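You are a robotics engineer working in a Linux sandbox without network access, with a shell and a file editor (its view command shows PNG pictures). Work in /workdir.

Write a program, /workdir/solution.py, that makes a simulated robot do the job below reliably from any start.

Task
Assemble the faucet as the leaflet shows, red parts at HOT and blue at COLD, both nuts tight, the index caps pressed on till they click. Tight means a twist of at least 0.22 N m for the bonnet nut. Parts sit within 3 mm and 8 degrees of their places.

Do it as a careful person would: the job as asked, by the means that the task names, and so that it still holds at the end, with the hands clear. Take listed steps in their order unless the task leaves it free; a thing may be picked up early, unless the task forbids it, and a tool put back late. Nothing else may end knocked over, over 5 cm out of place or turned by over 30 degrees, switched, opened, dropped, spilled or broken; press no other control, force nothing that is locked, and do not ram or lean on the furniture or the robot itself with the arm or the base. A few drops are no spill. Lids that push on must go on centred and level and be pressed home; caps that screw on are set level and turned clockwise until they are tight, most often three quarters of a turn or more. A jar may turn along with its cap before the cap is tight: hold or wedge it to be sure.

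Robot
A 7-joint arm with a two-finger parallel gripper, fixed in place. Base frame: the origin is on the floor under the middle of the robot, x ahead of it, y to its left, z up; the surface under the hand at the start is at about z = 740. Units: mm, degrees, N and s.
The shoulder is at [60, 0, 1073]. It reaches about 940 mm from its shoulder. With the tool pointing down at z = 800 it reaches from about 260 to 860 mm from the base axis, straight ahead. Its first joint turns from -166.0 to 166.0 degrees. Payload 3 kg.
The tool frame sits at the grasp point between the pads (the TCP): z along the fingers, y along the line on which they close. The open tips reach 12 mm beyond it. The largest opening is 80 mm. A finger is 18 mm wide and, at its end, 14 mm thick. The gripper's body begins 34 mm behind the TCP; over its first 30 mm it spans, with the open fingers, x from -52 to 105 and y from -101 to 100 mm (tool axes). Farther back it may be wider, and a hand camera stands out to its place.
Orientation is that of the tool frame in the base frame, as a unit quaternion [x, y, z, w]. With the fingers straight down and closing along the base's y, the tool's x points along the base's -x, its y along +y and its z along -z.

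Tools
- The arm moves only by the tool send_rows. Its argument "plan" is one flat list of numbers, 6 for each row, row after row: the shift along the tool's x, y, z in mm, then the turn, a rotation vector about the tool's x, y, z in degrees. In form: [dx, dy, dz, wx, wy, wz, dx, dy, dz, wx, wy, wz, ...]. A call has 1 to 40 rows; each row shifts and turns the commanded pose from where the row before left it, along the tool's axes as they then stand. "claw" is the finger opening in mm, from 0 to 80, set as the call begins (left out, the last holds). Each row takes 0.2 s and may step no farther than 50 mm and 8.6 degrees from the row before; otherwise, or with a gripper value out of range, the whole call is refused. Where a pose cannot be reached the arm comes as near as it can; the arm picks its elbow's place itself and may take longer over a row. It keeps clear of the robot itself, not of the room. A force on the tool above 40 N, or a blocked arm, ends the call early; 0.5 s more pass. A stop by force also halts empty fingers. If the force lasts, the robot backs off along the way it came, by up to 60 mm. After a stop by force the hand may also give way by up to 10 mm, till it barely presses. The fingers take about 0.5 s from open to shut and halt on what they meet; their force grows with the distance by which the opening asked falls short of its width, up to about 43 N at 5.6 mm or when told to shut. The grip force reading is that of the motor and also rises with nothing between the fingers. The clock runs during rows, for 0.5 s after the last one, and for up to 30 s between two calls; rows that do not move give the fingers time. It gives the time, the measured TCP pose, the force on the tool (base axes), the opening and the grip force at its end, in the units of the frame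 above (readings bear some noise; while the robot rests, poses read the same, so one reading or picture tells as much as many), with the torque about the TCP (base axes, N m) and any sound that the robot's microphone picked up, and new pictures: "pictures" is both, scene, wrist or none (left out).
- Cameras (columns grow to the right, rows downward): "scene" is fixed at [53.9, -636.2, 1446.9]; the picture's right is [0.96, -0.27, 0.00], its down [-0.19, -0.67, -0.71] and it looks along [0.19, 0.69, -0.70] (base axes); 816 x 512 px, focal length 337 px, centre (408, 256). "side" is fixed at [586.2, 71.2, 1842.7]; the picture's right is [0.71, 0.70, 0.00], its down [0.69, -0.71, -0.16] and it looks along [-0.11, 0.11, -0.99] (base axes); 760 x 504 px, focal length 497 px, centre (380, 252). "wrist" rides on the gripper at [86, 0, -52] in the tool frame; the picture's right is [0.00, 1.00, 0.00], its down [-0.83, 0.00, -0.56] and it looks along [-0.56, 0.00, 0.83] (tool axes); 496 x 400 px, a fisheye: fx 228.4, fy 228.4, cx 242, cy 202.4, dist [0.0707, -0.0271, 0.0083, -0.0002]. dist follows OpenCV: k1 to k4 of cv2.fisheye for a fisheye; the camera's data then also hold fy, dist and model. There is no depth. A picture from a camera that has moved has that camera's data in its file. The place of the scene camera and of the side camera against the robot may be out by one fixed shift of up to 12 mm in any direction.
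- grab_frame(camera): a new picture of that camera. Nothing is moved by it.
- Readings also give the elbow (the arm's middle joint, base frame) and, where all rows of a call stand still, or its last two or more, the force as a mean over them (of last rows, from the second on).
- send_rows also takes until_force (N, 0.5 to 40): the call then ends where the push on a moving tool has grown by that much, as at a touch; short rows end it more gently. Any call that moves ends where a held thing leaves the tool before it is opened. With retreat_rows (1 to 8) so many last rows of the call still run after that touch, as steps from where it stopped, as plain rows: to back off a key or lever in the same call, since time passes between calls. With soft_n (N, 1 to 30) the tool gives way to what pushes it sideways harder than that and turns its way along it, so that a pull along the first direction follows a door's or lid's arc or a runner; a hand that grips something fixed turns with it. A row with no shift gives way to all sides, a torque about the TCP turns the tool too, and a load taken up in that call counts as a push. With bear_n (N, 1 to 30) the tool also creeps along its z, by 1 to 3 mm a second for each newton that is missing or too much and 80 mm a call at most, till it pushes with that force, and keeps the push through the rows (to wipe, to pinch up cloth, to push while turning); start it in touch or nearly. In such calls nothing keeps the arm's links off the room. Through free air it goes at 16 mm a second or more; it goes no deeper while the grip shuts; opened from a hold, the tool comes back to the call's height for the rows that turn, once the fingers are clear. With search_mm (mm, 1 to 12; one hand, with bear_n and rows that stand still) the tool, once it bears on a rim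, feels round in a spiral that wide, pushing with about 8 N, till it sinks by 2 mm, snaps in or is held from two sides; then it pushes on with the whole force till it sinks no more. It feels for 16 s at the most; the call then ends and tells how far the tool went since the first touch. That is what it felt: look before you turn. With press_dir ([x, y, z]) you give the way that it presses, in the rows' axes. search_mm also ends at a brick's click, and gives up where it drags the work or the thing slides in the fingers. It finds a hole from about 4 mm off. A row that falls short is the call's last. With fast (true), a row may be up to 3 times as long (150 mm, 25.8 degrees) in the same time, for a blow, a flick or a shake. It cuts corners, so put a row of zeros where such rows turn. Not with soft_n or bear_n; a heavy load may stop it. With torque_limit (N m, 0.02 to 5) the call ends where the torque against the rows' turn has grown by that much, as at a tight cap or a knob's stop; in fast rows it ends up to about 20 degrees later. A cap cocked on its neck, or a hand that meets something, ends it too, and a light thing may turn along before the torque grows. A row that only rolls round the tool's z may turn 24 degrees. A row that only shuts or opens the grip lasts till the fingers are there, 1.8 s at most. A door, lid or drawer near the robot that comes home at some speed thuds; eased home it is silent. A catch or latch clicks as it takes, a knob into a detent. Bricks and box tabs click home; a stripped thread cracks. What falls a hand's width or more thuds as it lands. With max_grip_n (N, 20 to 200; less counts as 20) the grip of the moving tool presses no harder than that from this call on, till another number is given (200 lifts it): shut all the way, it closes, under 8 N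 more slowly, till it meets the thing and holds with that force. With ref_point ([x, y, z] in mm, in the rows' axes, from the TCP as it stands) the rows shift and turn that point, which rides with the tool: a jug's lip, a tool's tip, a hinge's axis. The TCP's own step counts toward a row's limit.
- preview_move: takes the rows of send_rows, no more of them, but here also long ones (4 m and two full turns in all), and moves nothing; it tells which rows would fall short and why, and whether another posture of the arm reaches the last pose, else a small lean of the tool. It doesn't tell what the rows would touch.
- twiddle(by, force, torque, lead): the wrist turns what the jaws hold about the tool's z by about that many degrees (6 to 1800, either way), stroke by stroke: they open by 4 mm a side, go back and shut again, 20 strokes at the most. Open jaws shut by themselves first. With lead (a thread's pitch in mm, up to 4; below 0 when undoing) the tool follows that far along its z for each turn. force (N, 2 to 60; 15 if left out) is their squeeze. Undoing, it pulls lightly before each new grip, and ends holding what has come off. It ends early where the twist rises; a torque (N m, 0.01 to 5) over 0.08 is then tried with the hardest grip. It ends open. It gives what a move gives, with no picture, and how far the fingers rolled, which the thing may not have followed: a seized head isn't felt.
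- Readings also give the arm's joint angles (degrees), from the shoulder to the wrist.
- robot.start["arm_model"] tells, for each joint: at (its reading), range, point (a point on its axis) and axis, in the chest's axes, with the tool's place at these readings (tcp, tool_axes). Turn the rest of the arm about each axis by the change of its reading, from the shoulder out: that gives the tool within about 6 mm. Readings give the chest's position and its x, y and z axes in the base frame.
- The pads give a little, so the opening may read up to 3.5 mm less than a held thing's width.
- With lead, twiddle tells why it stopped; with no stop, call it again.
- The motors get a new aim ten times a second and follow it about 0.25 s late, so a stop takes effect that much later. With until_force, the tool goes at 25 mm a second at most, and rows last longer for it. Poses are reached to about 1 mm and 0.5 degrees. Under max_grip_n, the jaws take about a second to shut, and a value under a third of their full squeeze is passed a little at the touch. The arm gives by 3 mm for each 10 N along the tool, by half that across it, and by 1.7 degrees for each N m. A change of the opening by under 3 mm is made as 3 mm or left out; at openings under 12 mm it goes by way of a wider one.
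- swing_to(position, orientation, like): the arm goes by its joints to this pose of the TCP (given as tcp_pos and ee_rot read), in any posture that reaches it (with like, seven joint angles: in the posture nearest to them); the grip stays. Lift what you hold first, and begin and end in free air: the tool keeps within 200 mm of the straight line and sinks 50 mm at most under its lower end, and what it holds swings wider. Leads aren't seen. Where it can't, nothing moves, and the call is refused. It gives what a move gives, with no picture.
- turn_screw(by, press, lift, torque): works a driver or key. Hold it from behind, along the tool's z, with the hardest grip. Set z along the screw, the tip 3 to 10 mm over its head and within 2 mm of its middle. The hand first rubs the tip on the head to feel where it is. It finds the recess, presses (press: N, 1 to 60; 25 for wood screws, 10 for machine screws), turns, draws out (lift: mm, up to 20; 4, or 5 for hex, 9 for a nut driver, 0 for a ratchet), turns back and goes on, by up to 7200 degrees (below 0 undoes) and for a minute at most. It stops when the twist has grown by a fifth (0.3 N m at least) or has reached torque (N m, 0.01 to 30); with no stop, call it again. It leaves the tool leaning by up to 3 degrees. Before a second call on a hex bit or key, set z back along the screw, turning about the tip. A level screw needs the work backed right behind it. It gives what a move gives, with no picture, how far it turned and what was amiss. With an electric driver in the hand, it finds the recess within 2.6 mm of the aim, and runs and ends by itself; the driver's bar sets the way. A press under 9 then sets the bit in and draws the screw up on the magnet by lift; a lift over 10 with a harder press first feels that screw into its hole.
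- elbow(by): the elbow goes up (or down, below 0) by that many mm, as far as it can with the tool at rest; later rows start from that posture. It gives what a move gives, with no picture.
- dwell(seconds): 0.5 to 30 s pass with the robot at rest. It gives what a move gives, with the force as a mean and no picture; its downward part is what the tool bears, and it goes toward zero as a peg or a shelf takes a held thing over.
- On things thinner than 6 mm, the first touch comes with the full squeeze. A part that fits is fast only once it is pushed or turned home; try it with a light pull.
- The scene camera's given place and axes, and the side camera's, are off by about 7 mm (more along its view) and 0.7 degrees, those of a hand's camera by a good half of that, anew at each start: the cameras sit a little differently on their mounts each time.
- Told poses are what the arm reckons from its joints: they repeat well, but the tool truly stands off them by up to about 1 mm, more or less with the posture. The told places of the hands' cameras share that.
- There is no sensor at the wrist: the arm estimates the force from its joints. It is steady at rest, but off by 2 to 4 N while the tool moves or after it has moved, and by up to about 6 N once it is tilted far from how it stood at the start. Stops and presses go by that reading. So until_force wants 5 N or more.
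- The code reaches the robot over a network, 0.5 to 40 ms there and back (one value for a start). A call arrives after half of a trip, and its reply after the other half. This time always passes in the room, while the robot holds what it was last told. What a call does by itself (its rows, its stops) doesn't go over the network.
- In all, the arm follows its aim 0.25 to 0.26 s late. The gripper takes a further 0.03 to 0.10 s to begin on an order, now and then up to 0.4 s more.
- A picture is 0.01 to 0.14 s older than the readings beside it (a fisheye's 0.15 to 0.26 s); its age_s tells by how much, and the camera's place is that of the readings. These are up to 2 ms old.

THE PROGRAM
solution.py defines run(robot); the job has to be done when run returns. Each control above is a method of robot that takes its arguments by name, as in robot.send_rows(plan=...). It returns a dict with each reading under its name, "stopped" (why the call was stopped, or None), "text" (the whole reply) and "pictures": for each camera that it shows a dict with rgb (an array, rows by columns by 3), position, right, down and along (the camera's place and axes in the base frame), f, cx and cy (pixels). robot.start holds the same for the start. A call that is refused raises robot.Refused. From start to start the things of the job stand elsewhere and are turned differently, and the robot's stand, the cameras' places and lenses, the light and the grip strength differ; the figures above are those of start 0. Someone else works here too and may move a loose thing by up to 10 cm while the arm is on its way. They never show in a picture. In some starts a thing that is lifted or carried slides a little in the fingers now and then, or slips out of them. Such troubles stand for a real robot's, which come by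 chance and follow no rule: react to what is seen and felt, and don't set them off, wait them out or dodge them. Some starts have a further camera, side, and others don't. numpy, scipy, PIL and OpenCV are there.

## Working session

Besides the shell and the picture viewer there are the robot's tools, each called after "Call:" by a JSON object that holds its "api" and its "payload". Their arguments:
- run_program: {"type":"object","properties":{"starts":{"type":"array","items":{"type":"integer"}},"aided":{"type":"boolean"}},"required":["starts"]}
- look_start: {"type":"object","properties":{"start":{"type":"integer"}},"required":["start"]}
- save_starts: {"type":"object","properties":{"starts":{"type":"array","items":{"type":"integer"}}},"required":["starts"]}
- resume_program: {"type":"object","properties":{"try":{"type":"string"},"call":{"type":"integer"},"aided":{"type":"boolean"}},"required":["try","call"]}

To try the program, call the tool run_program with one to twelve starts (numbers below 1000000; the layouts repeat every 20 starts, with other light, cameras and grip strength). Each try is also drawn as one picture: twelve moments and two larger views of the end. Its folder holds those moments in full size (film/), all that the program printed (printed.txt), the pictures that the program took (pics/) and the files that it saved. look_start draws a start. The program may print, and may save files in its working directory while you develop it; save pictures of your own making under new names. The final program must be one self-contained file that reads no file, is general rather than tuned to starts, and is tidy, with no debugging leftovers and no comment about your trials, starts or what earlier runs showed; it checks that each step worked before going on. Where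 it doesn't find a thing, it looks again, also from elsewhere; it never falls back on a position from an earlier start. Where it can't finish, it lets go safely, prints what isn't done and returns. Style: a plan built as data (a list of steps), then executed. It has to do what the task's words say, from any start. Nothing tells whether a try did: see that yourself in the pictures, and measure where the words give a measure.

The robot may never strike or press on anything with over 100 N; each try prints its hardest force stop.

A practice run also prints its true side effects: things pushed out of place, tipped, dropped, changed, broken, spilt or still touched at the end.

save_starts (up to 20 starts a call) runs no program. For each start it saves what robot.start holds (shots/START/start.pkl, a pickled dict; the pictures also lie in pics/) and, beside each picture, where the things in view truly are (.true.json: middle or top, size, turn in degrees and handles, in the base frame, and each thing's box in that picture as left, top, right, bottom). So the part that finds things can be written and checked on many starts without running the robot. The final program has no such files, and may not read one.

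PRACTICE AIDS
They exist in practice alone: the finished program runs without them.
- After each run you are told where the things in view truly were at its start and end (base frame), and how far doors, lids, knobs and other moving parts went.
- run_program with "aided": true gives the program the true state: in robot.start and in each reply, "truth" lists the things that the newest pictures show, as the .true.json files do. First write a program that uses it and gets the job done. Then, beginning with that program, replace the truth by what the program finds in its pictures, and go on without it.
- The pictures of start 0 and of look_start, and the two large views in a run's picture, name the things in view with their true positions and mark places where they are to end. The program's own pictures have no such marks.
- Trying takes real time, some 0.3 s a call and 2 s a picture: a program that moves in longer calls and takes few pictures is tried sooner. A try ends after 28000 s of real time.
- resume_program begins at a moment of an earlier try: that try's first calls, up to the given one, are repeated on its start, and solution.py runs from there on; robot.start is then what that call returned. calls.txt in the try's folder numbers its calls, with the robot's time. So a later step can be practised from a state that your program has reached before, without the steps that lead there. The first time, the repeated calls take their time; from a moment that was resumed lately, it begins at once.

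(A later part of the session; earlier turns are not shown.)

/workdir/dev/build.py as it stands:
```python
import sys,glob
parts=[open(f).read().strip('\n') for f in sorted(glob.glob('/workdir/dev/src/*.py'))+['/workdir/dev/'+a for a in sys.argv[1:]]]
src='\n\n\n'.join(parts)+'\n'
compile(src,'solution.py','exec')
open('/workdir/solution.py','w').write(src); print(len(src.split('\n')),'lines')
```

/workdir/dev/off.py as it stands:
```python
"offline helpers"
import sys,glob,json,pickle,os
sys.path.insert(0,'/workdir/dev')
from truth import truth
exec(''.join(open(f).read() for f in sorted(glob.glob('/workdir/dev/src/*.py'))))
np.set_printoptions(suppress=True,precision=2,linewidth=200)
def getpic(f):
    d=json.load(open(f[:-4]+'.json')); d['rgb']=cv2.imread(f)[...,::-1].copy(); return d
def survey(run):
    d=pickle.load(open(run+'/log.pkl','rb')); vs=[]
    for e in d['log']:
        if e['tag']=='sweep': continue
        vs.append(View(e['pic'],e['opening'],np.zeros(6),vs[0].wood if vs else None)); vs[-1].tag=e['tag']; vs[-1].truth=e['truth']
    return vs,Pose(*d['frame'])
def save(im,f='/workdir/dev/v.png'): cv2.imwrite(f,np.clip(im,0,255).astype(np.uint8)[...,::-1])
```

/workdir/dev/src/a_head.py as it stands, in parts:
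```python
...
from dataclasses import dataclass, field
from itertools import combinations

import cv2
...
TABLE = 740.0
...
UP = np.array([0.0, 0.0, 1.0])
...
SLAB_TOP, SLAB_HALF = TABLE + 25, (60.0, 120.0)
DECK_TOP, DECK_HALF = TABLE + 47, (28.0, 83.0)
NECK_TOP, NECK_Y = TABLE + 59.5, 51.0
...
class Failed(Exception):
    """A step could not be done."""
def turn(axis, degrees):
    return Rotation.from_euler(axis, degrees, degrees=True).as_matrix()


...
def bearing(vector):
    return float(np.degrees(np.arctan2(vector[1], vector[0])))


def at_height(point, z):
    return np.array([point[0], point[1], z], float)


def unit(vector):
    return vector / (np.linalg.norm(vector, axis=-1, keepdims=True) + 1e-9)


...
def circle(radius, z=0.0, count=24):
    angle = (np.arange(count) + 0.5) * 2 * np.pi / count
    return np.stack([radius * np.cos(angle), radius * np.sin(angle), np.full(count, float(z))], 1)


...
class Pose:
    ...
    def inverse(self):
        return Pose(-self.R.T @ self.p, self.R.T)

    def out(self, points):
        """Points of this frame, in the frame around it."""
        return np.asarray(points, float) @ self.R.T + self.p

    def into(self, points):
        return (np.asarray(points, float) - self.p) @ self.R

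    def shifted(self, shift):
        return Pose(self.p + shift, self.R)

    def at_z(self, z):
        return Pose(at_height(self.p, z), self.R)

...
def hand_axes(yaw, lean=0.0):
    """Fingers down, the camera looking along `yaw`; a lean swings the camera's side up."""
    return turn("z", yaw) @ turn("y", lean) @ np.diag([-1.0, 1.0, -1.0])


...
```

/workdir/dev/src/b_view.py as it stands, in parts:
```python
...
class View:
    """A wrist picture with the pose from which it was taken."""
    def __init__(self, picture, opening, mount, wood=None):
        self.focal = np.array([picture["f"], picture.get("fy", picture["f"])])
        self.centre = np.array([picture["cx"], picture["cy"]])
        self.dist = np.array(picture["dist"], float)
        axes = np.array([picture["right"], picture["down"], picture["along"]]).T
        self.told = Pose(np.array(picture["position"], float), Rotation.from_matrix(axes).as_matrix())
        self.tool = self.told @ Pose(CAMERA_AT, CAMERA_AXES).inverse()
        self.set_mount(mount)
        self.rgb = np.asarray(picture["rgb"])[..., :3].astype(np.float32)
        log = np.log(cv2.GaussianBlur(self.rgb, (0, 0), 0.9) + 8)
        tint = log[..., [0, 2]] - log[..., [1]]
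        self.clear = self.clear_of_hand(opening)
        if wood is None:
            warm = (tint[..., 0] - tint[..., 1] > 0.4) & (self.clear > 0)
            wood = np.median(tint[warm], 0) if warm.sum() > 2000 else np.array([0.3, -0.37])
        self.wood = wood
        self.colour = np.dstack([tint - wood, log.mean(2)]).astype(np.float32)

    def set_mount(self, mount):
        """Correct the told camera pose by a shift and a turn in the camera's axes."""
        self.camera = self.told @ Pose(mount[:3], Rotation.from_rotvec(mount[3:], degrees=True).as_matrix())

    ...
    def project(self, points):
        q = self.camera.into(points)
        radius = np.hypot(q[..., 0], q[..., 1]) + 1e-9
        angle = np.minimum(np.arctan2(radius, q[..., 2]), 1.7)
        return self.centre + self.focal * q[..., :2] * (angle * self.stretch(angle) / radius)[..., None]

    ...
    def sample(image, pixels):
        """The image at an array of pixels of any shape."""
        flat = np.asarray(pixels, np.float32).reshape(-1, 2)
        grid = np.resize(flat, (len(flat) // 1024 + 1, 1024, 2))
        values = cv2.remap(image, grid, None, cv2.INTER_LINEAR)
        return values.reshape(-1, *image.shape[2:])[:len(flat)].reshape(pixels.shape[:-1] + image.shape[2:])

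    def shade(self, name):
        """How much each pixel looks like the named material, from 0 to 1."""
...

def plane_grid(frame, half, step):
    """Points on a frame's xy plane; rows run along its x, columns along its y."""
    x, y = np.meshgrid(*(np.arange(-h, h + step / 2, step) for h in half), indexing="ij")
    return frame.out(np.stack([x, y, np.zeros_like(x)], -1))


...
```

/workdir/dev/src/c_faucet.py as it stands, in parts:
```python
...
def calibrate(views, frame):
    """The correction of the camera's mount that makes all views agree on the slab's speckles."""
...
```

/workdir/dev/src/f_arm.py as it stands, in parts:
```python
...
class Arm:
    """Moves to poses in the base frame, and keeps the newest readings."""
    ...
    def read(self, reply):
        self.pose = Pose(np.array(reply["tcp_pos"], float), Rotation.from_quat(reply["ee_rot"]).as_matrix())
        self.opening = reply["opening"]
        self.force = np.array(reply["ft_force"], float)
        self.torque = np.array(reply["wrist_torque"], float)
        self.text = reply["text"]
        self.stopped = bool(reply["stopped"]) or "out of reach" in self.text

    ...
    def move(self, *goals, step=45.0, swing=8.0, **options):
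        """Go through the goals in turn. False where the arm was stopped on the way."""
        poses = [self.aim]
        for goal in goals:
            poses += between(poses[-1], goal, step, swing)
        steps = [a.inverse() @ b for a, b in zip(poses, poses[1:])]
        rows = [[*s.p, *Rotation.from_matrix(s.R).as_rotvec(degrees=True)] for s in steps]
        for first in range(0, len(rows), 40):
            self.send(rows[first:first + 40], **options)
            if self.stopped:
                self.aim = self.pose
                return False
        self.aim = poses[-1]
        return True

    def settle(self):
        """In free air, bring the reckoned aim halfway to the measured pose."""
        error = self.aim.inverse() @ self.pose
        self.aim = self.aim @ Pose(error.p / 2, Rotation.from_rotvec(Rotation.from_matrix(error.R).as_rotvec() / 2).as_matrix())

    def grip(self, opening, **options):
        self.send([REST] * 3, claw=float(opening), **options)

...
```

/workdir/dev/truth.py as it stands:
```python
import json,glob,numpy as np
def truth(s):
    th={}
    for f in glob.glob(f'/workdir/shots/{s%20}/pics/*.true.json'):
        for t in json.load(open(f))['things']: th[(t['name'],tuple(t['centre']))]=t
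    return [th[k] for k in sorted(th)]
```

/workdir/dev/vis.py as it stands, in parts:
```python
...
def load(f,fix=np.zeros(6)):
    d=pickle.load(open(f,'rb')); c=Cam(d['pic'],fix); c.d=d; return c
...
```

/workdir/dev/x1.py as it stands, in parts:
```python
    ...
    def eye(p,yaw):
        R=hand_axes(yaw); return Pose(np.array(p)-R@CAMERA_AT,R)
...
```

View /workdir/dev/v.png

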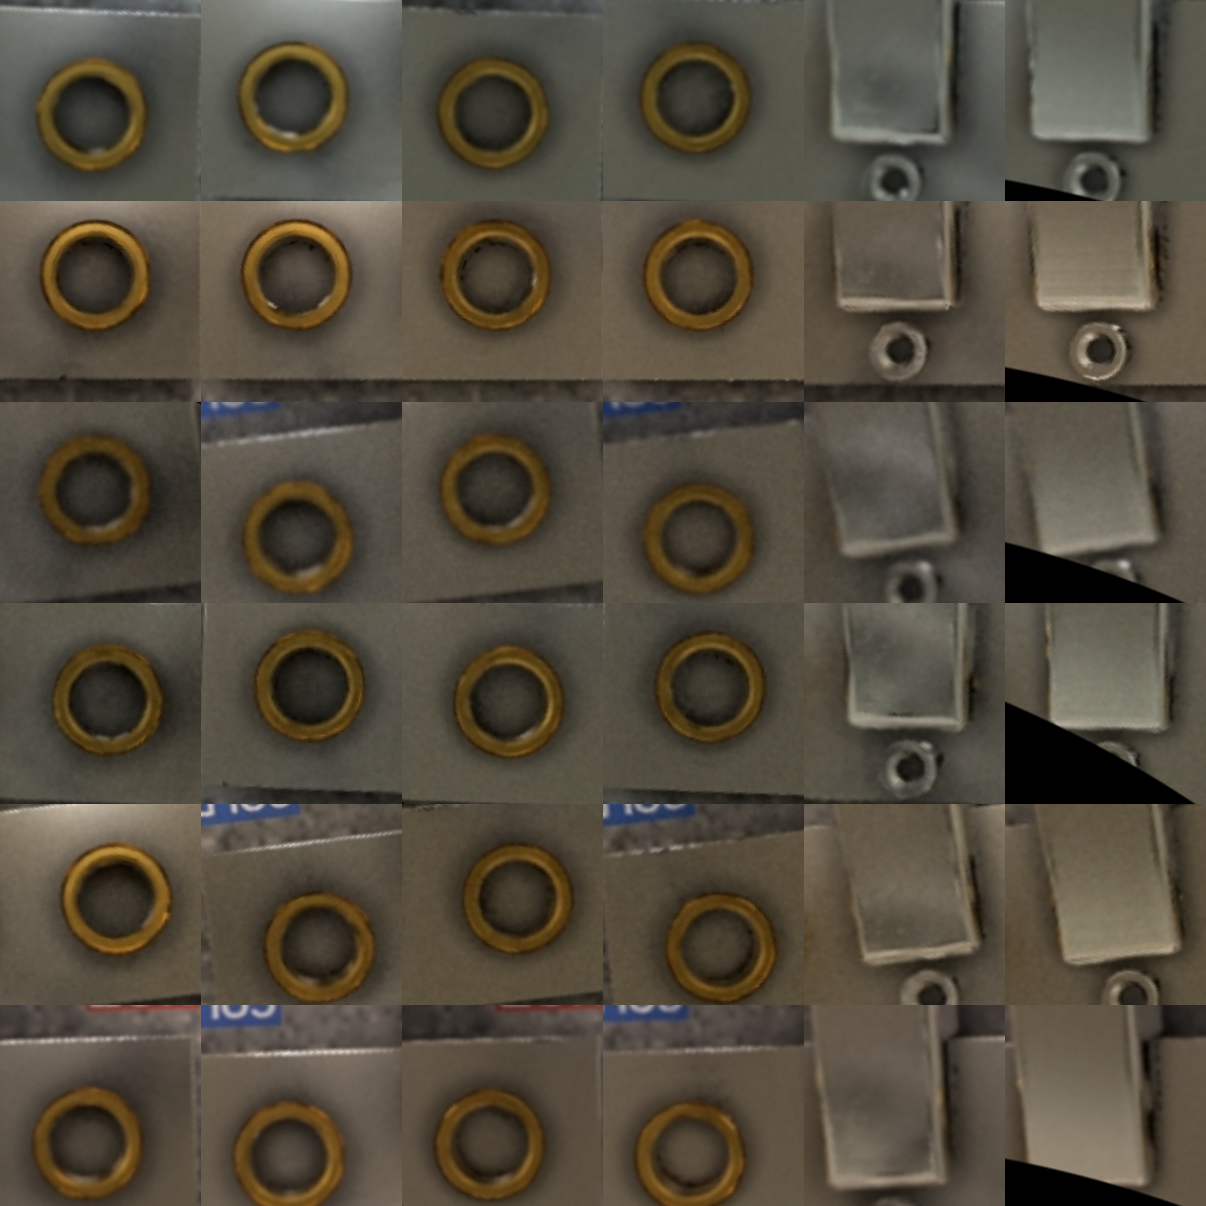

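```bash
cd /workdir; git init -q 2>/dev/null; mv dev/src/c_faucet.py dev/src/d_faucet.py
python - <<'E'
p='/workdir/dev/src/b_view.py'
s=open(p).read()
s=s.replace('''        self.colour = np.dstack([tint - wood, log.mean(2)]).astype(np.float32)
''','''        self.colour = np.dstack([tint - wood, log.mean(2)]).astype(np.float32)
        down, right = np.gradient(self.colour, axis=(0, 1))
        self.edges = np.dstack([(a * b).sum(2) for a, b in ((right, right), (right, down), (down, down))])
''')
open(p,'w').write(s)
p='/workdir/dev/src/a_head.py'
s=open(p).read()
s=s.replace("from itertools import combinations\n","from itertools import combinations, product\n")
s=s.replace('''    def shifted(self, shift):''','''    def moved(self, motion):
        """After a shift and a turn (a rotation vector), both in its own axes."""
        return self @ Pose(motion[:3], Rotation.from_rotvec(motion[3:], degrees=True).as_matrix())

    def motion_to(self, other):
        step = self.inverse() @ other
        return np.r_[step.p, Rotation.from_matrix(step.R).as_rotvec(degrees=True)]

    def shifted(self, shift):''')
open(p,'w').write(s)
p='/workdir/dev/src/b_view.py'
s=open(p).read()
s=s.replace("self.told @ Pose(mount[:3], Rotation.from_rotvec(mount[3:], degrees=True).as_matrix())","self.told.moved(mount)")
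open(p,'w').write(s)
p='/workdir/dev/src/f_arm.py'
s=open(p).read()
s=s.replace('''        steps = [a.inverse() @ b for a, b in zip(poses, poses[1:])]
        rows = [[*s.p, *Rotation.from_matrix(s.R).as_rotvec(degrees=True)] for s in steps]
''','''        rows = [a.motion_to(b) for a, b in zip(poses, poses[1:])]
''')
s=s.replace('''        error = self.aim.inverse() @ self.pose
        self.aim = self.aim @ Pose(error.p / 2, Rotation.from_rotvec(Rotation.from_matrix(error.R).as_rotvec() / 2).as_matrix())
''','''        self.aim = self.aim.moved(self.aim.motion_to(self.pose) / 2)
''')
open(p,'w').write(s)
E
cat > dev/src/c_shapes.py <<'E'
# ---------------------------------------------------------------- round things and their outlines

@dataclass(frozen=True)
class Kind:
    """A round thing, with its origin at the middle of its foot and z along its axis."""
    name: str
    material: str
    stack: tuple  # cylinders as (radius, from, to)
    rims: tuple = ()  # further circles on top, as (radius, height)
    grip: float = 0.0  # the height at which it is gripped

    @property
    def height(self):
        return self.stack[-1][2]

    @property
    def radius(self):
        return max(radius for radius, _, _ in self.stack)

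    @property
    def width(self):
        """Its width between the pads."""
        return 2 * max(radius for radius, _, high in self.stack if high > self.grip - 10)

    def contains(self, points):
        radial, height = np.hypot(points[..., 0], points[..., 1]), points[..., 2]
        return np.any([(radial < r - 0.2) & (height > low) & (height < high - 0.2) for r, low, high in self.stack], 0)

    def surface(self):
        """Points on its mantle, no more than some 6 mm apart."""
        return np.vstack([circle(radius, z, int(radius) + 4) for radius, low, high in self.stack
                          for z in np.linspace(low, high, int((high - low) / 6) + 2)])

    def outline(self, eye):
        """Points on the edges that show from `eye`, and the edges' directions there."""
        points, directions = [], []
        for radius, z in [(r, z) for r, low, high in self.stack for z in (low, high)] + list(self.rims):
            points.append(circle(radius, z, int(3 * radius) + 8))
            directions.append(unit(np.cross(UP, points[-1])))
        away = np.hypot(*eye[:2])
        for (radius, low, high), side in product(self.stack, (-1, 1)):
            count = int((high - low) / 2 * away / np.linalg.norm(eye))
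            if away > 2 * radius and count > 1:
                limb = turn("z", bearing(eye) + side * np.degrees(np.arccos(radius / away))) @ [radius, 0, 0]
                points.append(limb + np.outer(np.linspace(low + 1, high - 1, count), UP))
                directions.append(np.tile(UP, (count, 1)))
        points, directions = np.vstack(points), np.vstack(directions)
        sight = points[:, None] + unit(eye - points)[:, None] * np.arange(1, 90, 1.5)[:, None]
        shown = ~self.contains(sight).any(1)
        return points[shown], directions[shown]


def cartridge(colour):
    return Kind(f"{colour} cartridge", colour, ((9.5, 0, 22), (4, 22, 64)), grip=50)


def cap(colour):
    return Kind(f"{colour} cap", colour, ((9.4, 0, 13.5),), ((7.9, 15),), grip=18.5)


RED_CARTRIDGE, BLUE_CARTRIDGE, RED_CAP, BLUE_CAP = cartridge("red"), cartridge("blue"), cap("red"), cap("blue")
NUT = Kind("bonnet nut", "brass", ((18.1, 0, 20),), ((4.8, 20),), grip=23.5)
COLLAR = Kind("collar", "grey", ((22.5, 0, 26),), ((20, 26),), grip=30)
KNOB = Kind("knob", "grey", ((25.3, 0, 34),), ((10.2, 34),), grip=22)
ROD = Kind("lift rod", "grey", ((2, 0, 76), (6.9, 76, 90)), ((4.9, 91),), grip=84)
NECK = Kind("valve neck", "brass", ((13.6, 0, NECK_TOP - DECK_TOP),), ((10.2, NECK_TOP - DECK_TOP),))


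def outline_match(view, kind, pose, motions):
    """How well the picture's edges follow the outline, for each of these motions of the pose."""
    points, directions = kind.outline(pose.into(view.camera.p))
    pixels = view.project(pose.out(points))
    shown = view.sample(view.clear, pixels) > 0.99
    if shown.sum() < 10:
        return np.zeros(len(motions))
    a, b = unit(view.project(pose.out(points + 0.1 * directions)) - pixels)[shown].T
    turns = Rotation.from_rotvec(motions[:, 3:], degrees=True).as_matrix()
    moved = points[shown] @ turns.transpose(0, 2, 1) + motions[:, None, :3]
    xx, xy, yy = np.moveaxis(view.sample(view.edges, view.project(pose.out(moved))), -1, 0)
    along = a * a * xx + 2 * a * b * xy + b * b * yy
    return np.mean(np.abs(xx + yy - along) ** 0.25 - np.abs(along) ** 0.25, 1)


def align(views, kind, pose, freedoms):
    """The pose whose outline fits the views best, and that fit's score.

    Each row of `freedoms` is a motion that the pose may make, at most, in either direction.
    """
    for scale, count in ((1.0, 25 if len(freedoms) < 3 else 15), (0.15, 9), (0.04, 7)):
        motions = np.array(list(product(np.linspace(-scale, scale, count), repeat=len(freedoms)))) @ freedoms
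        scores = np.mean([outline_match(view, kind, pose, motions) for view in views], 0)
        pose = pose.moved(motions[np.argmax(scores)])
    return pose, scores.max()


def sideways(reach):
    return np.eye(6)[:2] * reach
E
cat > dev/t6.py <<'E'
from off import *
import time
for r in sorted(glob.glob('runs/015_*')):
    vs,f=survey(r)
    for it in range(2):
        m=calibrate(vs,f)
        for v in vs: v.set_mount(m)
        N=[]
        for side,vv in ((1,vs[4::2]),(-1,vs[5::2])):
            p,s=align(vv,NECK,Pose(at_height(f.out([0,side*51,0]),DECK_TOP)),sideways(15)); N.append(p.p)
            if it: print('   ',p.p,'%.2f'%s,[(align([v],NECK,p,sideways(2))[0].p-p.p)[:2] for v in vs[4:]])
        f=Pose(at_height((N[0]+N[1])/2,SLAB_TOP),turn('z',bearing(N[0]-N[1])-90))
        print(r,m,f.p,'%.2f %.2f'%(bearing(f.R[:,0]),np.linalg.norm(N[0]-N[1])))
m=np.load('dev/fix10c.npy'); D='runs/005_start10/'
def V(f): 
    d=pickle.load(open(f+'.pkl','rb')); return View(d['pic'],d['opening'],m)
for k,fs,c in [(NUT,[D+'nut_top',D+'nut_side'],(631,412,740)),(COLLAR,[D+'collar_top',D+'collar_side'],(443,520,740)),(RED_CAP,[D+'cap_top',D+'cap_side'],(487,-61,740)),(RED_CARTRIDGE,[D+'cart_top',D+'cart_side',D+'cart_side2'],(473,426,740)),(ROD,[D+'rod_top',D+'rod_side',D+'rod_side2'],(619,-199,745)),(KNOB,['runs/004_start10/knob_top'],(426,70,740))]:
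    for f in fs:
        v=V(f); t=time.time(); p,s=align([v],k,Pose(np.array(c,float)),sideways(8))
        print(k.name,f[-8:],p.p-c,'%.2f'%s,'elsewhere %.2f'%align([v],k,Pose(np.array(c,float)+[10,55,0]),sideways(8))[1],'%.2fs'%(time.time()-t))
E
python dev/t6.py
```

```text
runs/015_start0 [-2.31  1.7  -5.8  -0.58 -0.28  0.11] [590.49 189.26 765.  ] 0.00 101.72
    [590.69 240.26 787.  ] 0.30 [array([-0.08,  0.15]), array([-0.92,  0.33]), array([-0.22, -0.24]), array([-0.59,  0.82])]
    [590.5  138.46 787.  ] 0.31 [array([-0.42, -0.95]), array([-0.05, -0.07]), array([-0.33, -1.  ]), array([-0.08,  0.  ])]
runs/015_start0 [-2.35  1.63 -5.8  -0.59 -0.27  0.11] [590.59 189.36 765.  ] -0.11 101.80
runs/015_start14 [-2.53 -2.59  2.72 -0.23  0.25  0.18] [353.45 551.34 765.  ] 45.32 102.00
    [317.19 587.2  787.  ] 0.32 [array([ 0.12, -0.28]), array([-0.17, -0.02]), array([0.38, 0.19]), array([ 0.89, -0.5 ])]
    [389.71 515.48 787.  ] 0.31 [array([-0.08, -0.45]), array([ 0. , -0.5]), array([ 0.43, -1.4 ]), array([-0.03, -0.03])]
runs/015_start14 [-2.49 -2.61  2.62 -0.25  0.24  0.17] [353.45 551.34 765.  ] 45.32 102.00
runs/015_start18 [ 0.52 -1.62  3.25 -0.66 -0.03  0.18] [739.74  89.81 765.  ] -0.19 102.56
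    [739.91 141.01 787.  ] 0.27 [array([0.14, 0.14]), array([-1.11, -0.24]), array([ 0.  , -0.43]), array([-0.67, -0.55])]
    [739.57  38.61 787.  ] 0.26 [array([-0.03, -0.39]), array([0.12, 0.  ]), array([-0.31,  0.05]), array([0.03, 0.  ])]
runs/015_start18 [ 0.38 -1.87  3.33 -0.71 -0.    0.18] [739.74  89.81 765.  ] -0.19 102.40
runs/015_start3 [ 4.01 -2.3   0.19 -0.77 -0.25  0.06] [689.56  90.71 765.  ] 0.10 102.52
    [689.68 141.91 787.  ] 0.29 [array([-0.41, -0.22]), array([-0.59,  0.4 ]), array([ 0.24, -0.58]), array([-0.14, -0.26])]
    [689.65  39.51 787.  ] 0.29 [array([-0.67, -0.55]), array([-0.14,  0.19]), array([-0.52, -0.27]), array([-0.08, -0.19])]
runs/015_start3 [ 4.04 -2.12  0.19 -0.72 -0.26  0.06] [689.66  90.71 765.  ] -0.02 102.40
runs/015_start6 [ 4.15  2.92 -1.11  0.11  0.17 -0.29] [352.87 622.47 765.  ] 45.34 101.57
    [316.79 658.12 787.  ] 0.30 [array([-0.15,  0.05]), array([-0.36,  0.05]), array([0.02, 0.17]), array([-0.03,  0.29])]
    [389.14 586.62 787.  ] 0.27 [array([ 0.24, -0.91]), array([0. , 0.1]), array([-0.03, -0.78]), array([-0.16, -0.74])]
runs/015_start6 [ 4.22  2.88 -1.04  0.11  0.15 -0.29] [352.97 622.37 765.  ] 45.34 101.72
runs/015_start8 [-3.96  2.5   0.69 -0.31  0.01 -0.19] [353.16 480.54 765.  ] 44.98 102.16
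    [316.91 516.62 787.  ] 0.27 [array([-0.03, -0.12]), array([-0.55,  0.1 ]), array([0.03, 0.5 ]), array([ 0.19, -0.31])]
    [389.21 444.47 787.  ] 0.27 [array([ 0.43, -0.43]), array([ 0.15, -0.07]), array([ 0.24, -0.84]), array([-0.1 ,  0.26])]
runs/015_start8 [-4.    2.47  0.98 -0.25  0.02 -0.18] [353.06 480.54 765.  ] 45.06 102.14
bonnet nut /nut_top [1.14 0.   0.  ] 0.35 elsewhere 0.02 0.02s
bonnet nut nut_side [2.19 0.11 0.  ] 0.29 elsewhere 0.01 0.02s
collar llar_top [1.93 0.37 0.  ] 0.22 elsewhere 0.02 0.03s
collar lar_side [ 1.23 -1.33  0.  ] 0.19 elsewhere 0.06 0.02s
red cap /cap_top [ 0.67 -0.11  0.  ] 0.26 elsewhere 0.01 0.02s
red cap cap_side [ 0.56 -0.11  0.  ] 0.24 elsewhere 0.00 0.01s
red cartridge cart_top [1.14 0.   0.  ] 0.31 elsewhere 0.02 0.02s
red cartridge art_side [2.56 0.   0.  ] 0.26 elsewhere 0.02 0.02s
red cartridge rt_side2 [1.81 0.21 0.  ] 0.23 elsewhere 0.00 0.02s
lift rod /rod_top [0.86 0.3  0.  ] 0.29 elsewhere 0.01 0.02s
lift rod rod_side [1.81 0.3  0.  ] 0.07 elsewhere 0.01 0.02s
lift rod od_side2 [0.58 0.37 0.  ] 0.10 elsewhere 0.01 0.02s
knob knob_top [ 1.03 -0.09  0.  ] 0.11 elsewhere 0.02 0.03s
```

```bash
cd /workdir; cat >> dev/off.py <<'E'
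def overlay(v,k,p,half=50,sc=3,dots=True):
    c=v.project(p.out([0,0,k.height/2])).round().astype(int)
    M=np.array([[-sc,0,(c[0]+half)*sc],[0,-sc,(c[1]+half)*sc]],float)
    im=cv2.warpAffine((255*(v.rgb/255)**.75).astype(np.uint8),M,(2*half*sc,)*2,flags=cv2.INTER_CUBIC)
    if dots:
        px=v.project(p.out(k.outline(p.into(v.camera.p))[0])); px=px[v.sample(v.clear,px)>.99]
        for q in px@M[:,:2].T+M[:,2]: cv2.circle(im,tuple(q.round().astype(int)),1,(0,255,0),-1)
    return im
def grid(ts,cols):
    ts=list(ts)
    while len(ts)%cols: ts.append(np.zeros_like(ts[0]))
    return np.vstack([np.hstack(ts[i:i+cols]) for i in range(0,len(ts),cols)])
E
cat > dev/t7.py <<'E'
from off import *
m=np.load('dev/fix10c.npy'); D='runs/005_start10/'
def V(f): 
    d=pickle.load(open(f+'.pkl','rb')); return View(d['pic'],d['opening'],m)
T=[]
for k,f,c in [(KNOB,'runs/004_start10/knob_top',(426,70,740)),(COLLAR,D+'collar_top',(443,520,740)),(COLLAR,D+'collar_side',(443,520,740)),(NUT,D+'nut_side',(631,412,740))]:
    v=V(f); p,s=align([v],k,Pose(np.array(c,float)),sideways(8)); T.append(overlay(v,k,p,50,3))
for k,f,g in [(KNOB,'runs/014_start10/knob_over',26),(COLLAR,'runs/014_start10/collar_over',28),(RED_CAP,'runs/014_start10/cap_over',16),(ROD,'runs/014_start10/rod_over',84),(RED_CARTRIDGE,'runs/006_start10/red_over',60),(BLUE_CARTRIDGE,'runs/006_start10/blue_lift',60),(NUT,'runs/008_start10/nut_over',24)]:
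    v=V(f); p=v.tool@Pose(np.array([0,0,g]),np.diag([-1.,1,-1]))
    p2,s=align([v],k,p,np.eye(6)[[0,2,4]]*[[5],[5],[10]]); print(k.name,p.motion_to(p2),s); T.append(overlay(v,k,p,75,2))
save(grid(T,4))
E
python dev/t7.py
```

```text
knob [ 3.81 -0.    2.86  0.   -5.17 -0.  ] 0.16707525341173984
collar [-1.44  0.    0.59 -0.    1.19 -0.  ] 0.2089140191702277
red cap [ 4.28 -0.   -1.67  0.   -2.99 -0.  ] 0.24025254722552727
lift rod [-3.98 -0.   -1.54  0.    8.57 -0.  ] 0.10951191072546888
red cartridge [ 1.89  0.   -1.02  0.    6.5  -0.  ] 0.22342209572692923
blue cartridge [ 2.97  0.   -2.01 -0.    6.5   0.  ] 0.24126285238765754
bonnet nut [ 3.58 -0.    0.93 -0.   -2.35  0.  ] 0.29349690694750985
```

View /workdir/dev/v.png

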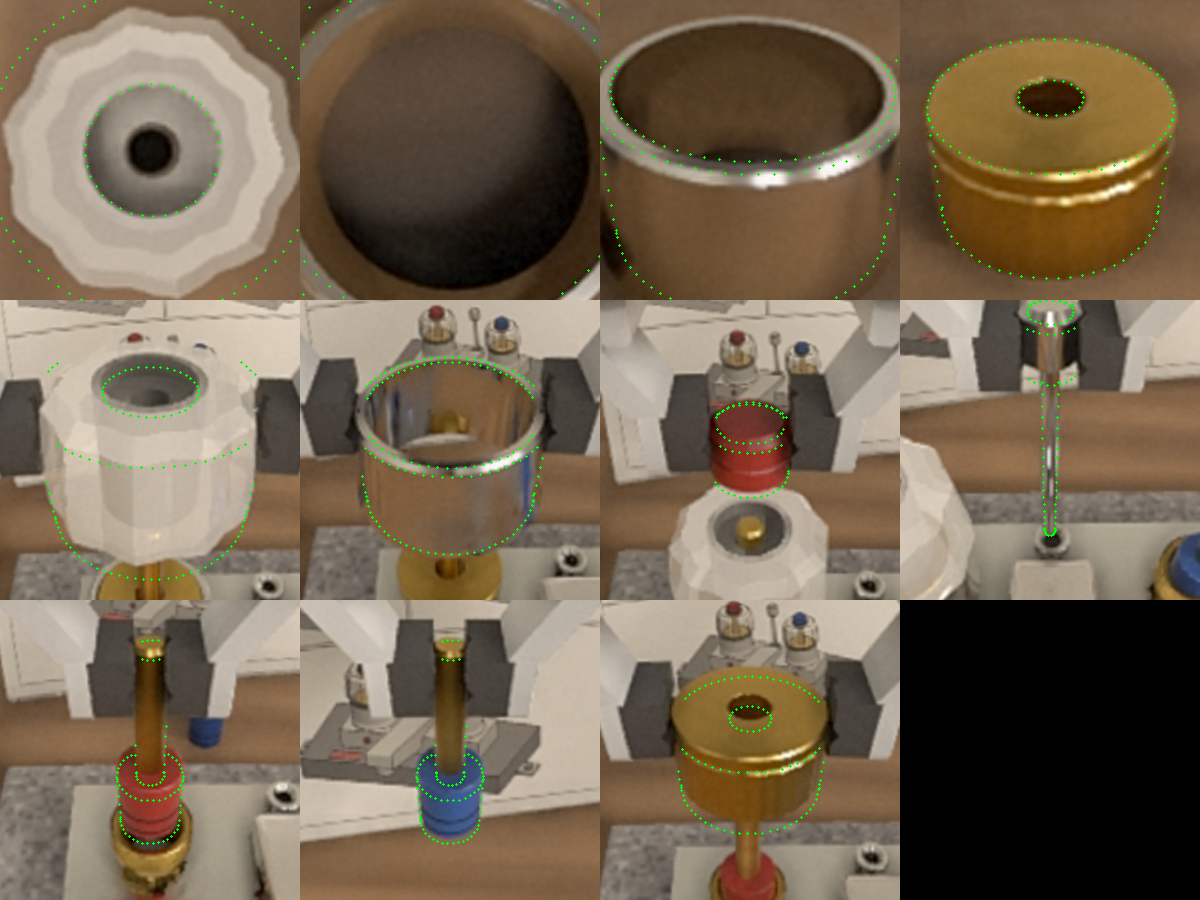

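```bash
cd /workdir; cat > dev/t8.py <<'E'
from off import *
T=[]
for r in ('runs/015_start3','runs/015_start6'):
    vs,f=survey(r); m=calibrate(vs,f)
    L=[t for v in vs for t in v.truth if t['name']=='leaflet'][0]
    F=Pose(at_height(L['centre'],740),turn('z',L['yaw']+90))
    for v in vs[:3]:
        v.set_mount(m); im=v.rgb.astype(np.uint8).copy()
        for x,z,c in ((-96.5,0,(255,0,0)),(96.5,0,(0,255,0)),(96.5,265,(0,0,255)),(40,265,(255,0,255))):
            for q in v.project(F.out([[x,y,z] for y in range(-210,211,15)])): cv2.circle(im,tuple(q.round().astype(int)),1,c,-1)
        T.append(im[::-1,::-1])
save(grid(T,3))
E
python dev/t8.py
```

```text
(no output)
```

View /workdir/dev/v.png

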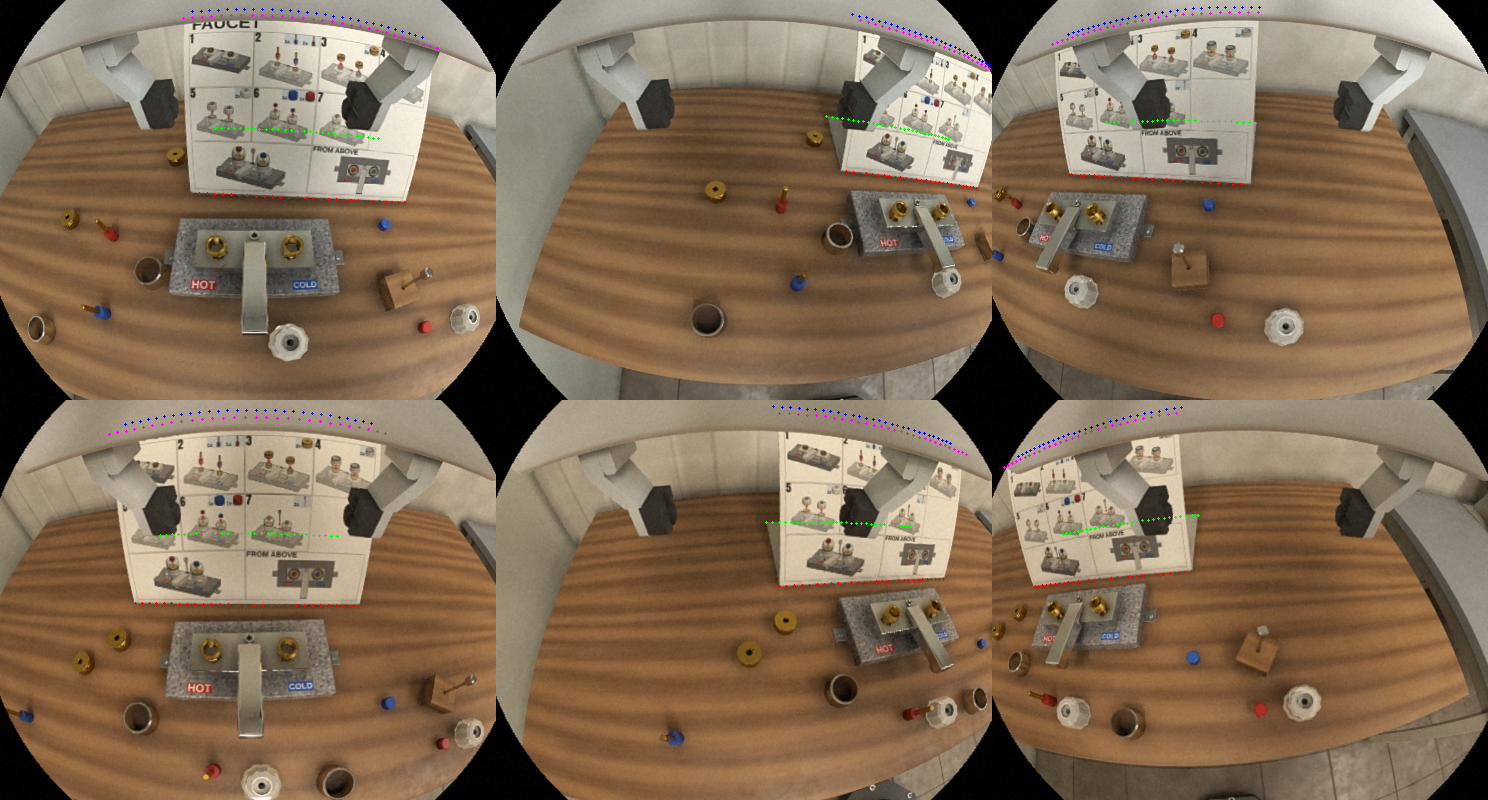

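```bash
cd /workdir; python - <<'E'
p='/workdir/dev/src/d_faucet.py'
s=open(p).read()
s+='''

def measure_necks(frame, views):
    """The faucet's frame from its two necks; `views` holds, for each side, views from above that neck."""
    necks = {}
    for side in (1, -1):
        guess = Pose(at_height(frame.out([0, side * NECK_Y, 0]), DECK_TOP))
        pose, score = align(views[side], NECK, guess, sideways(18))
        if score < 0.12:
            raise Failed("a valve neck does not show")
        necks[side] = pose.p
    if abs(np.linalg.norm(necks[1] - necks[-1]) - 2 * NECK_Y) > 3:
        raise Failed("the valve necks are not as far apart as they should be")
    return Pose(at_height((necks[1] + necks[-1]) / 2, SLAB_TOP), turn("z", bearing(necks[1] - necks[-1]) - 90))


def spot_leaflet(views, frame):
    """The middle of the leaflet's front edge, with x towards its back, or None."""
    paper = np.zeros((13, 93), bool)
    paper[6:, 4:-4] = True
    kernel = np.where(paper, 1 / paper.sum(), -1 / (~paper).sum())
    best, best_score = None, 0.3
    for yaw in range(-30, 31, 2):
        axes = frame.R @ turn("z", yaw)
        grid = plane_grid(Pose(at_height(frame.out([200, 0, 0]), TABLE), axes), (160, 450), 5)
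        score = cv2.filter2D(blend(views, grid, lambda view: view.shade("grey")), -1, kernel, borderType=cv2.BORDER_REPLICATE)
        if score.max() > best_score:
            best, best_score = Pose(grid[np.unravel_index(np.argmax(score), score.shape)], axes), score.max()
    return best
'''
open(p,'w').write(s)
p='/workdir/dev/src/b_view.py'
s=open(p).read()
s=s.replace('''def plane_grid(''','''def blend(views, points, image_of):
    """At each point, the mean of an image over the views that show the point."""
    total, count = 0.0, 1e-3
    for view in views:
        pixels = view.project(points)
        clear = view.sample(view.clear, pixels)
        total, count = total + clear * view.sample(image_of(view), pixels), count + clear
    return total / count


def plane_grid(''')
open(p,'w').write(s)
E
cat > dev/t9.py <<'E'
from off import *
import time
for r in sorted(glob.glob('runs/015_*')):
    vs,f=survey(r)
    for it in range(2):
        m=calibrate(vs,f); f=measure_necks(f,{1:vs[4::2],-1:vs[5::2]})
    L=[t for v in vs for t in v.truth if t['name']=='leaflet'][0]
    F=Pose(at_height(L['centre'],740),turn('z',L['yaw']+90)).moved(np.array([-96.5,0,0,0,0,0]))
    t=time.time(); l=spot_leaflet(vs[:4],f); print(F.motion_to(l),time.time()-t)
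E
python dev/t9.py
cat > dev/x2.py <<'E'
def run(robot):
    np.set_printoptions(suppress=True,precision=1)
    arm=Arm(robot); f=Pose(np.array([689.66,90.71,0]))
    arm.grip(0)
    for x,y,top,yaw in ((-46,-105,790,0),(-10,0,830,0),(-40,0,840,0),(-70,0,840,0),(-100,0,840,0),(-118,0,840,0),(-125,0,840,0),(-132,0,840,0),(-100,-21,840,90),(-100,-26,840,90)):
        g=Pose(f.out([x,y,top]),hand_axes(yaw))
        arm.move(arm.aim.at_z(860),g.at_z(860),g); arm.settle()
        ok=arm.move(g.at_z(top-45),step=2,until_force=5)
        print(x,y,ok,arm.pose.p-g.p+[0,0,top-12],arm.force)
    arm.move(arm.aim.at_z(900))
E
python dev/build.py x2.py
```

```text
[ 5.66 -4.55  0.    0.    0.   -0.11] 0.12752914428710938
[ 3.17 -4.81  0.    0.    0.    0.29] 0.19780945777893066
[ 4.82 -5.64  0.    0.    0.    0.78] 0.18355345726013184
[ 2.35 -0.68  0.    0.    0.   -0.95] 0.18522858619689941
[5.87 3.28 0.   0.   0.   0.38] 0.18288397789001465
[ 3.07 -1.17  0.    0.    0.   -0.04] 0.22478723526000977
524 lines
```

Call:
{"api": "run_program", "payload": {"starts": [3]}}

```text
start 3: the program ran to its end; ended at 54 s after 22 calls; force stops 1, the hardest at 40 N; side effects: none; picture: runs/016_start3/film.png
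truly, at the start (base frame, mm): red valve cartridge middle [720.0, 337.0, 772.0], turned 168.0 degrees; chrome collar middle [532.0, 441.0, 753.0], turned -144.0 degrees; acrylic knob middle [567.0, 46.0, 757.0], turned 9.0 degrees; blue valve cartridge middle [587.0, 318.0, 772.0], turned 22.0 degrees; chrome collar middle [660.0, 247.0, 753.0], turned 159.0 degrees; acrylic knob middle [550.0, -264.0, 757.0], turned -22.0 degrees; lift rod middle [626.0, -132.0, 790.0], turned -81.0 degrees; bonnet nut middle [746.0, 452.0, 750.0], turned 30.0 degrees; red index cap middle [557.0, -176.0, 747.0], turned -73.0 degrees; bonnet nut middle [901.0, 252.0, 750.0], turned -91.0 degrees; blue index cap middle [744.0, -143.0, 747.0], turned 80.0 degrees
truly, at the end (base frame, mm): red valve cartridge middle [720.0, 337.0, 772.0], turned 168.0 degrees; chrome collar middle [532.0, 441.0, 753.0], turned -144.0 degrees; acrylic knob middle [567.0, 46.0, 757.0], turned 9.0 degrees; blue valve cartridge middle [587.0, 318.0, 772.0], turned 22.0 degrees; chrome collar middle [660.0, 247.0, 753.0], turned 159.0 degrees; acrylic knob middle [550.0, -264.0, 757.0], turned -22.0 degrees; lift rod middle [626.0, -132.0, 790.0], turned -81.0 degrees; bonnet nut middle [746.0, 452.0, 750.0], turned 30.0 degrees; red index cap middle [557.0, -176.0, 747.0], turned -73.0 degrees; bonnet nut middle [901.0, 252.0, 750.0], turned -91.0 degrees; blue index cap middle [744.0, -143.0, 747.0], turned 80.0 degrees; rod block middle [624.0, -131.0, 755.0], turned -81.0 degrees; leaflet middle [902.0, -8.0, 873.0], turned -93.0 degrees
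-46 -105 False [ -0.8  -0.7 765.3] [ 0.2  0.3 -1.2]
-10 0 False [  0.8   0.2 799.5] [ 0.2  0.3 -1.4]
-40 0 False [ -0.5  -0.1 804.7] [ 2.1 -0.1  1.2]
-70 0 False [  0.4   0.2 809.1] [ 0.8 -0.5 -1.3]
-100 0 False [  0.2   0.3 813.6] [-0.1  0.8 -1.6]
-118 0 False [  0.   -0.7 813.5] [ 1.  -0.7 -0.4]
-125 0 True [ -0.1  -0.1 782.2] [ 0.2 -1.  -0.5]
-132 0 True [ -0.5   0.2 781.2] [-1.   0.3 -0.3]
-100 -21 False [ -0.6  -0.  813.4] [ 0.7 -0.4 -1. ]
-100 -26 True [  0.1   0.3 781.9] [-0.6  2.3 -0.2]
```

```bash
cd /workdir; cut -c1-260 runs/016_start3/calls.txt | head -30
```

```text
1 1.6 s send_rows
2 5.5 s send_rows
3 7.8 s send_rows
4 9.7 s send_rows
5 12.6 s send_rows
6 13.9 s send_rows
7 17.1 s send_rows
8 18.3 s send_rows
9 21.1 s send_rows
10 22.2 s send_rows
11 24.7 s send_rows
12 25.8 s send_rows
13 28.3 s send_rows
14 29.4 s send_rows
15 34.5 s send_rows
16 35.8 s send_rows
17 40.9 s send_rows
18 44.5 s send_rows
19 46.8 s send_rows
20 47.9 s send_rows
21 53.0 s send_rows
22 54.1 s send_rows
```

View /workdir/runs/016_start3/film.png

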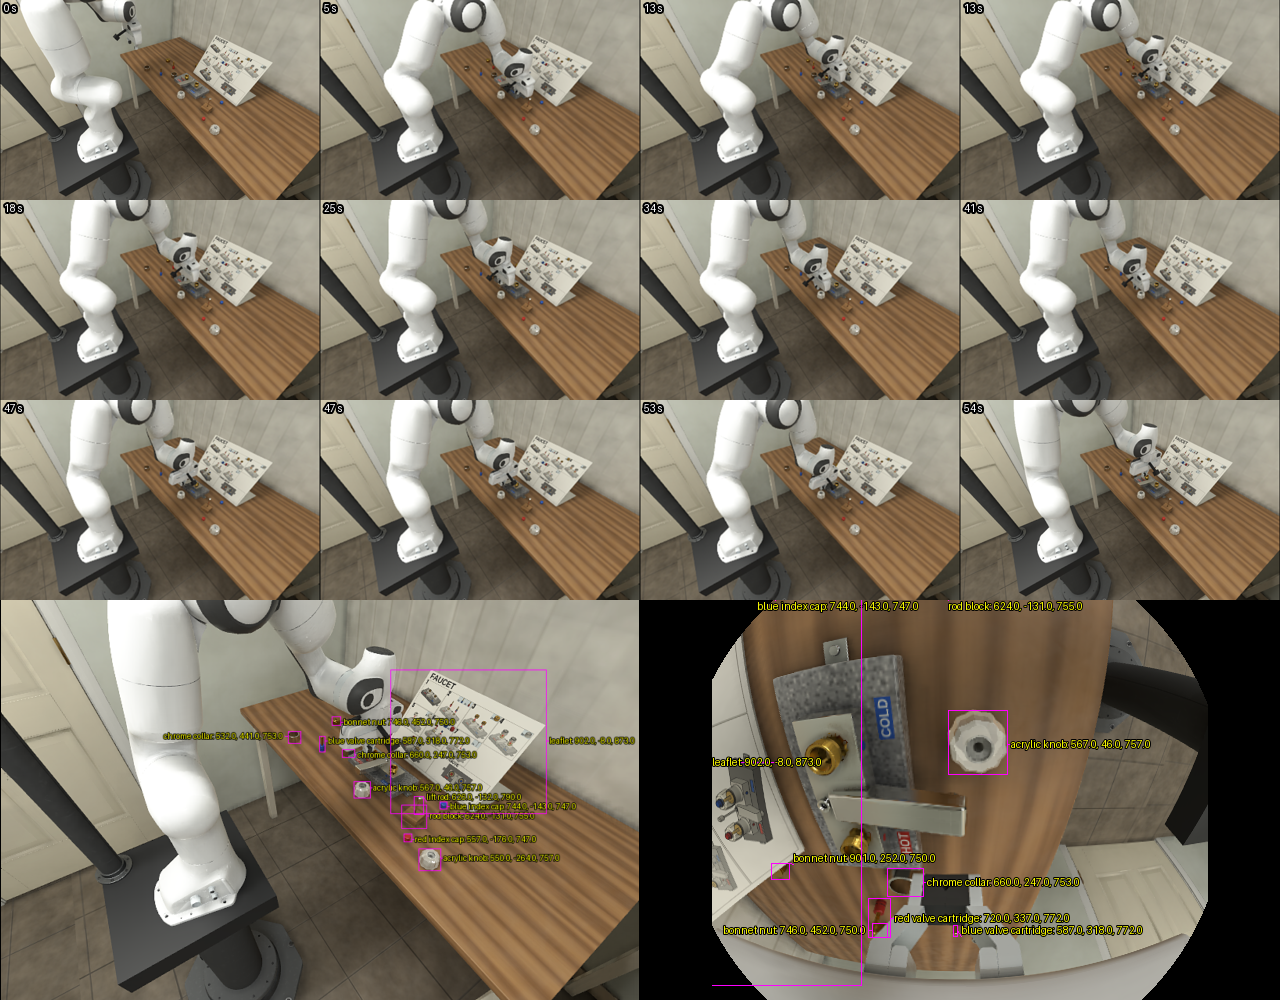

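```bash
cd /workdir; cat > dev/x2.py <<'E'
def run(robot):
    np.set_printoptions(suppress=True,precision=1)
    arm=Arm(robot); f=Pose(np.array([689.66,90.71,0]))
    STD=('time_s','tcp_pos','ee_rot','ft_force','wrist_torque','opening','grasp_force','joint angles','elbow','joints allow','chest','mean force')
    read=arm.read
    def rd(r):
        read(r); ex=[l for l in r['text'].split('\n') if not l.startswith(STD)]
        if ex: print('   ',r['time_s'],arm.pose.p,ex)
    arm.read=rd
    arm.grip(0)
    for x,y,top,yaw in ((-46,-105,790,0),(-10,0,830,0),(-40,0,840,0),(-70,0,840,0),(-100,0,840,0),(-118,0,840,0),(-125,0,840,0),(-132,0,840,0),(-100,-21,840,90),(-100,-26,840,90)):
        g=Pose(f.out([x,y,top]),hand_axes(yaw))
        arm.move(arm.aim.at_z(860),g.at_z(860),g); arm.settle()
        ok=arm.move(g.at_z(top-45),step=2,until_force=5)
    arm.move(arm.aim.at_z(900))
E
python dev/build.py x2.py
```

```text
529 lines
```

Call:
{"api": "run_program", "payload": {"starts": [3], "aided": true}}

```text
start 3: the program ran to its end; ended at 54 s after 22 calls; force stops 1, the hardest at 40 N; side effects: none; picture: runs/017_start3/film.png
truly, at the start (base frame, mm): red valve cartridge middle [720.0, 337.0, 772.0], turned 168.0 degrees; chrome collar middle [532.0, 441.0, 753.0], turned -144.0 degrees; acrylic knob middle [567.0, 46.0, 757.0], turned 9.0 degrees; blue valve cartridge middle [587.0, 318.0, 772.0], turned 22.0 degrees; chrome collar middle [660.0, 247.0, 753.0], turned 159.0 degrees; acrylic knob middle [550.0, -264.0, 757.0], turned -22.0 degrees; lift rod middle [626.0, -132.0, 790.0], turned -81.0 degrees; bonnet nut middle [746.0, 452.0, 750.0], turned 30.0 degrees; red index cap middle [557.0, -176.0, 747.0], turned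 -73.0 degrees; bonnet nut middle [901.0, 252.0, 750.0], turned -91.0 degrees; blue index cap middle [744.0, -143.0, 747.0], turned 80.0 degrees
truly, at the end (base frame, mm): red valve cartridge middle [720.0, 337.0, 772.0], turned 168.0 degrees; chrome collar middle [532.0, 441.0, 753.0], turned -144.0 degrees; acrylic knob middle [499.0, 90.0, 757.0], turned 7.0 degrees; blue valve cartridge middle [587.0, 318.0, 772.0], turned 22.0 degrees; chrome collar middle [660.0, 247.0, 753.0], turned 159.0 degrees; acrylic knob middle [550.0, -264.0, 757.0], turned -22.0 degrees; lift rod middle [626.0, -132.0, 790.0], turned -81.0 degrees; bonnet nut middle [746.0, 452.0, 750.0], turned 30.0 degrees; red index cap middle [557.0, -176.0, 747.0], turned -73.0 degrees; bonnet nut middle [901.0, 252.0, 750.0], turned -91.0 degrees; blue index cap middle [744.0, -143.0, 747.0], turned 80.0 degrees; rod block middle [624.0, -131.0, 755.0], turned -81.0 degrees; leaflet middle [902.0, -8.0, 873.0], turned -93.0 degrees
    7.7 [642.9 -14.9 777.3] ["stopped in row 9: the force on the tool changed by as much as was asked; the commanded pose now lies on the row's line, as far along as the tool got"]
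    12.6 [680.5  90.6 811.5] ["stopped in row 12: the force on the tool changed by as much as was asked; the commanded pose now lies on the row's line, as far along as the tool got"]
    17.1 [649.5  91.  816.6] ["stopped in row 14: the force on the tool changed by as much as was asked; the commanded pose now lies on the row's line, as far along as the tool got"]
    21.0 [620.   90.3 821.2] ["stopped in row 11: the force on the tool changed by as much as was asked; the commanded pose now lies on the row's line, as far along as the tool got"]
    24.5 [590.4  91.1 828.5] ['stops so far: 1, the hardest at 40 N', 'stopped in row 9: the force on the tool passed its limit at 40 N (the readings are from after the stop); the commanded pose is now the measured one']
    25.6 [571.1  90.8 837.2] ['stops so far: 1, the hardest at 40 N']
    27.9 [571.2  91.3 825.4] ['stops so far: 1, the hardest at 40 N', "stopped in row 9: the force on the tool changed by as much as was asked; the commanded pose now lies on the row's line, as far along as the tool got"]
    29.0 [564.6  90.1 839.7] ['stops so far: 1, the hardest at 40 N']
    34.1 [565.5  90.1 794.8] ['stops so far: 1, the hardest at 40 N']
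    35.6 [557.7  90.4 840.1] ['stops so far: 1, the hardest at 40 N']
    40.7 [558.3  90.  793.5] ['stops so far: 1, the hardest at 40 N']
    44.2 [589.7  69.6 839. ] ['stops so far: 1, the hardest at 40 N']
    46.5 [589.8  69.4 825.8] ['stops so far: 1, the hardest at 40 N', "stopped in row 9: the force on the tool changed by as much as was asked; the commanded pose now lies on the row's line, as far along as the tool got"]
    47.8 [589.5  64.8 839.9] ['stops so far: 1, the hardest at 40 N']
    52.9 [589.8  64.7 793.9] ['stops so far: 1, the hardest at 40 N']
    54.2 [589.   64.2 899. ] ['stops so far: 1, the hardest at 40 N']
```

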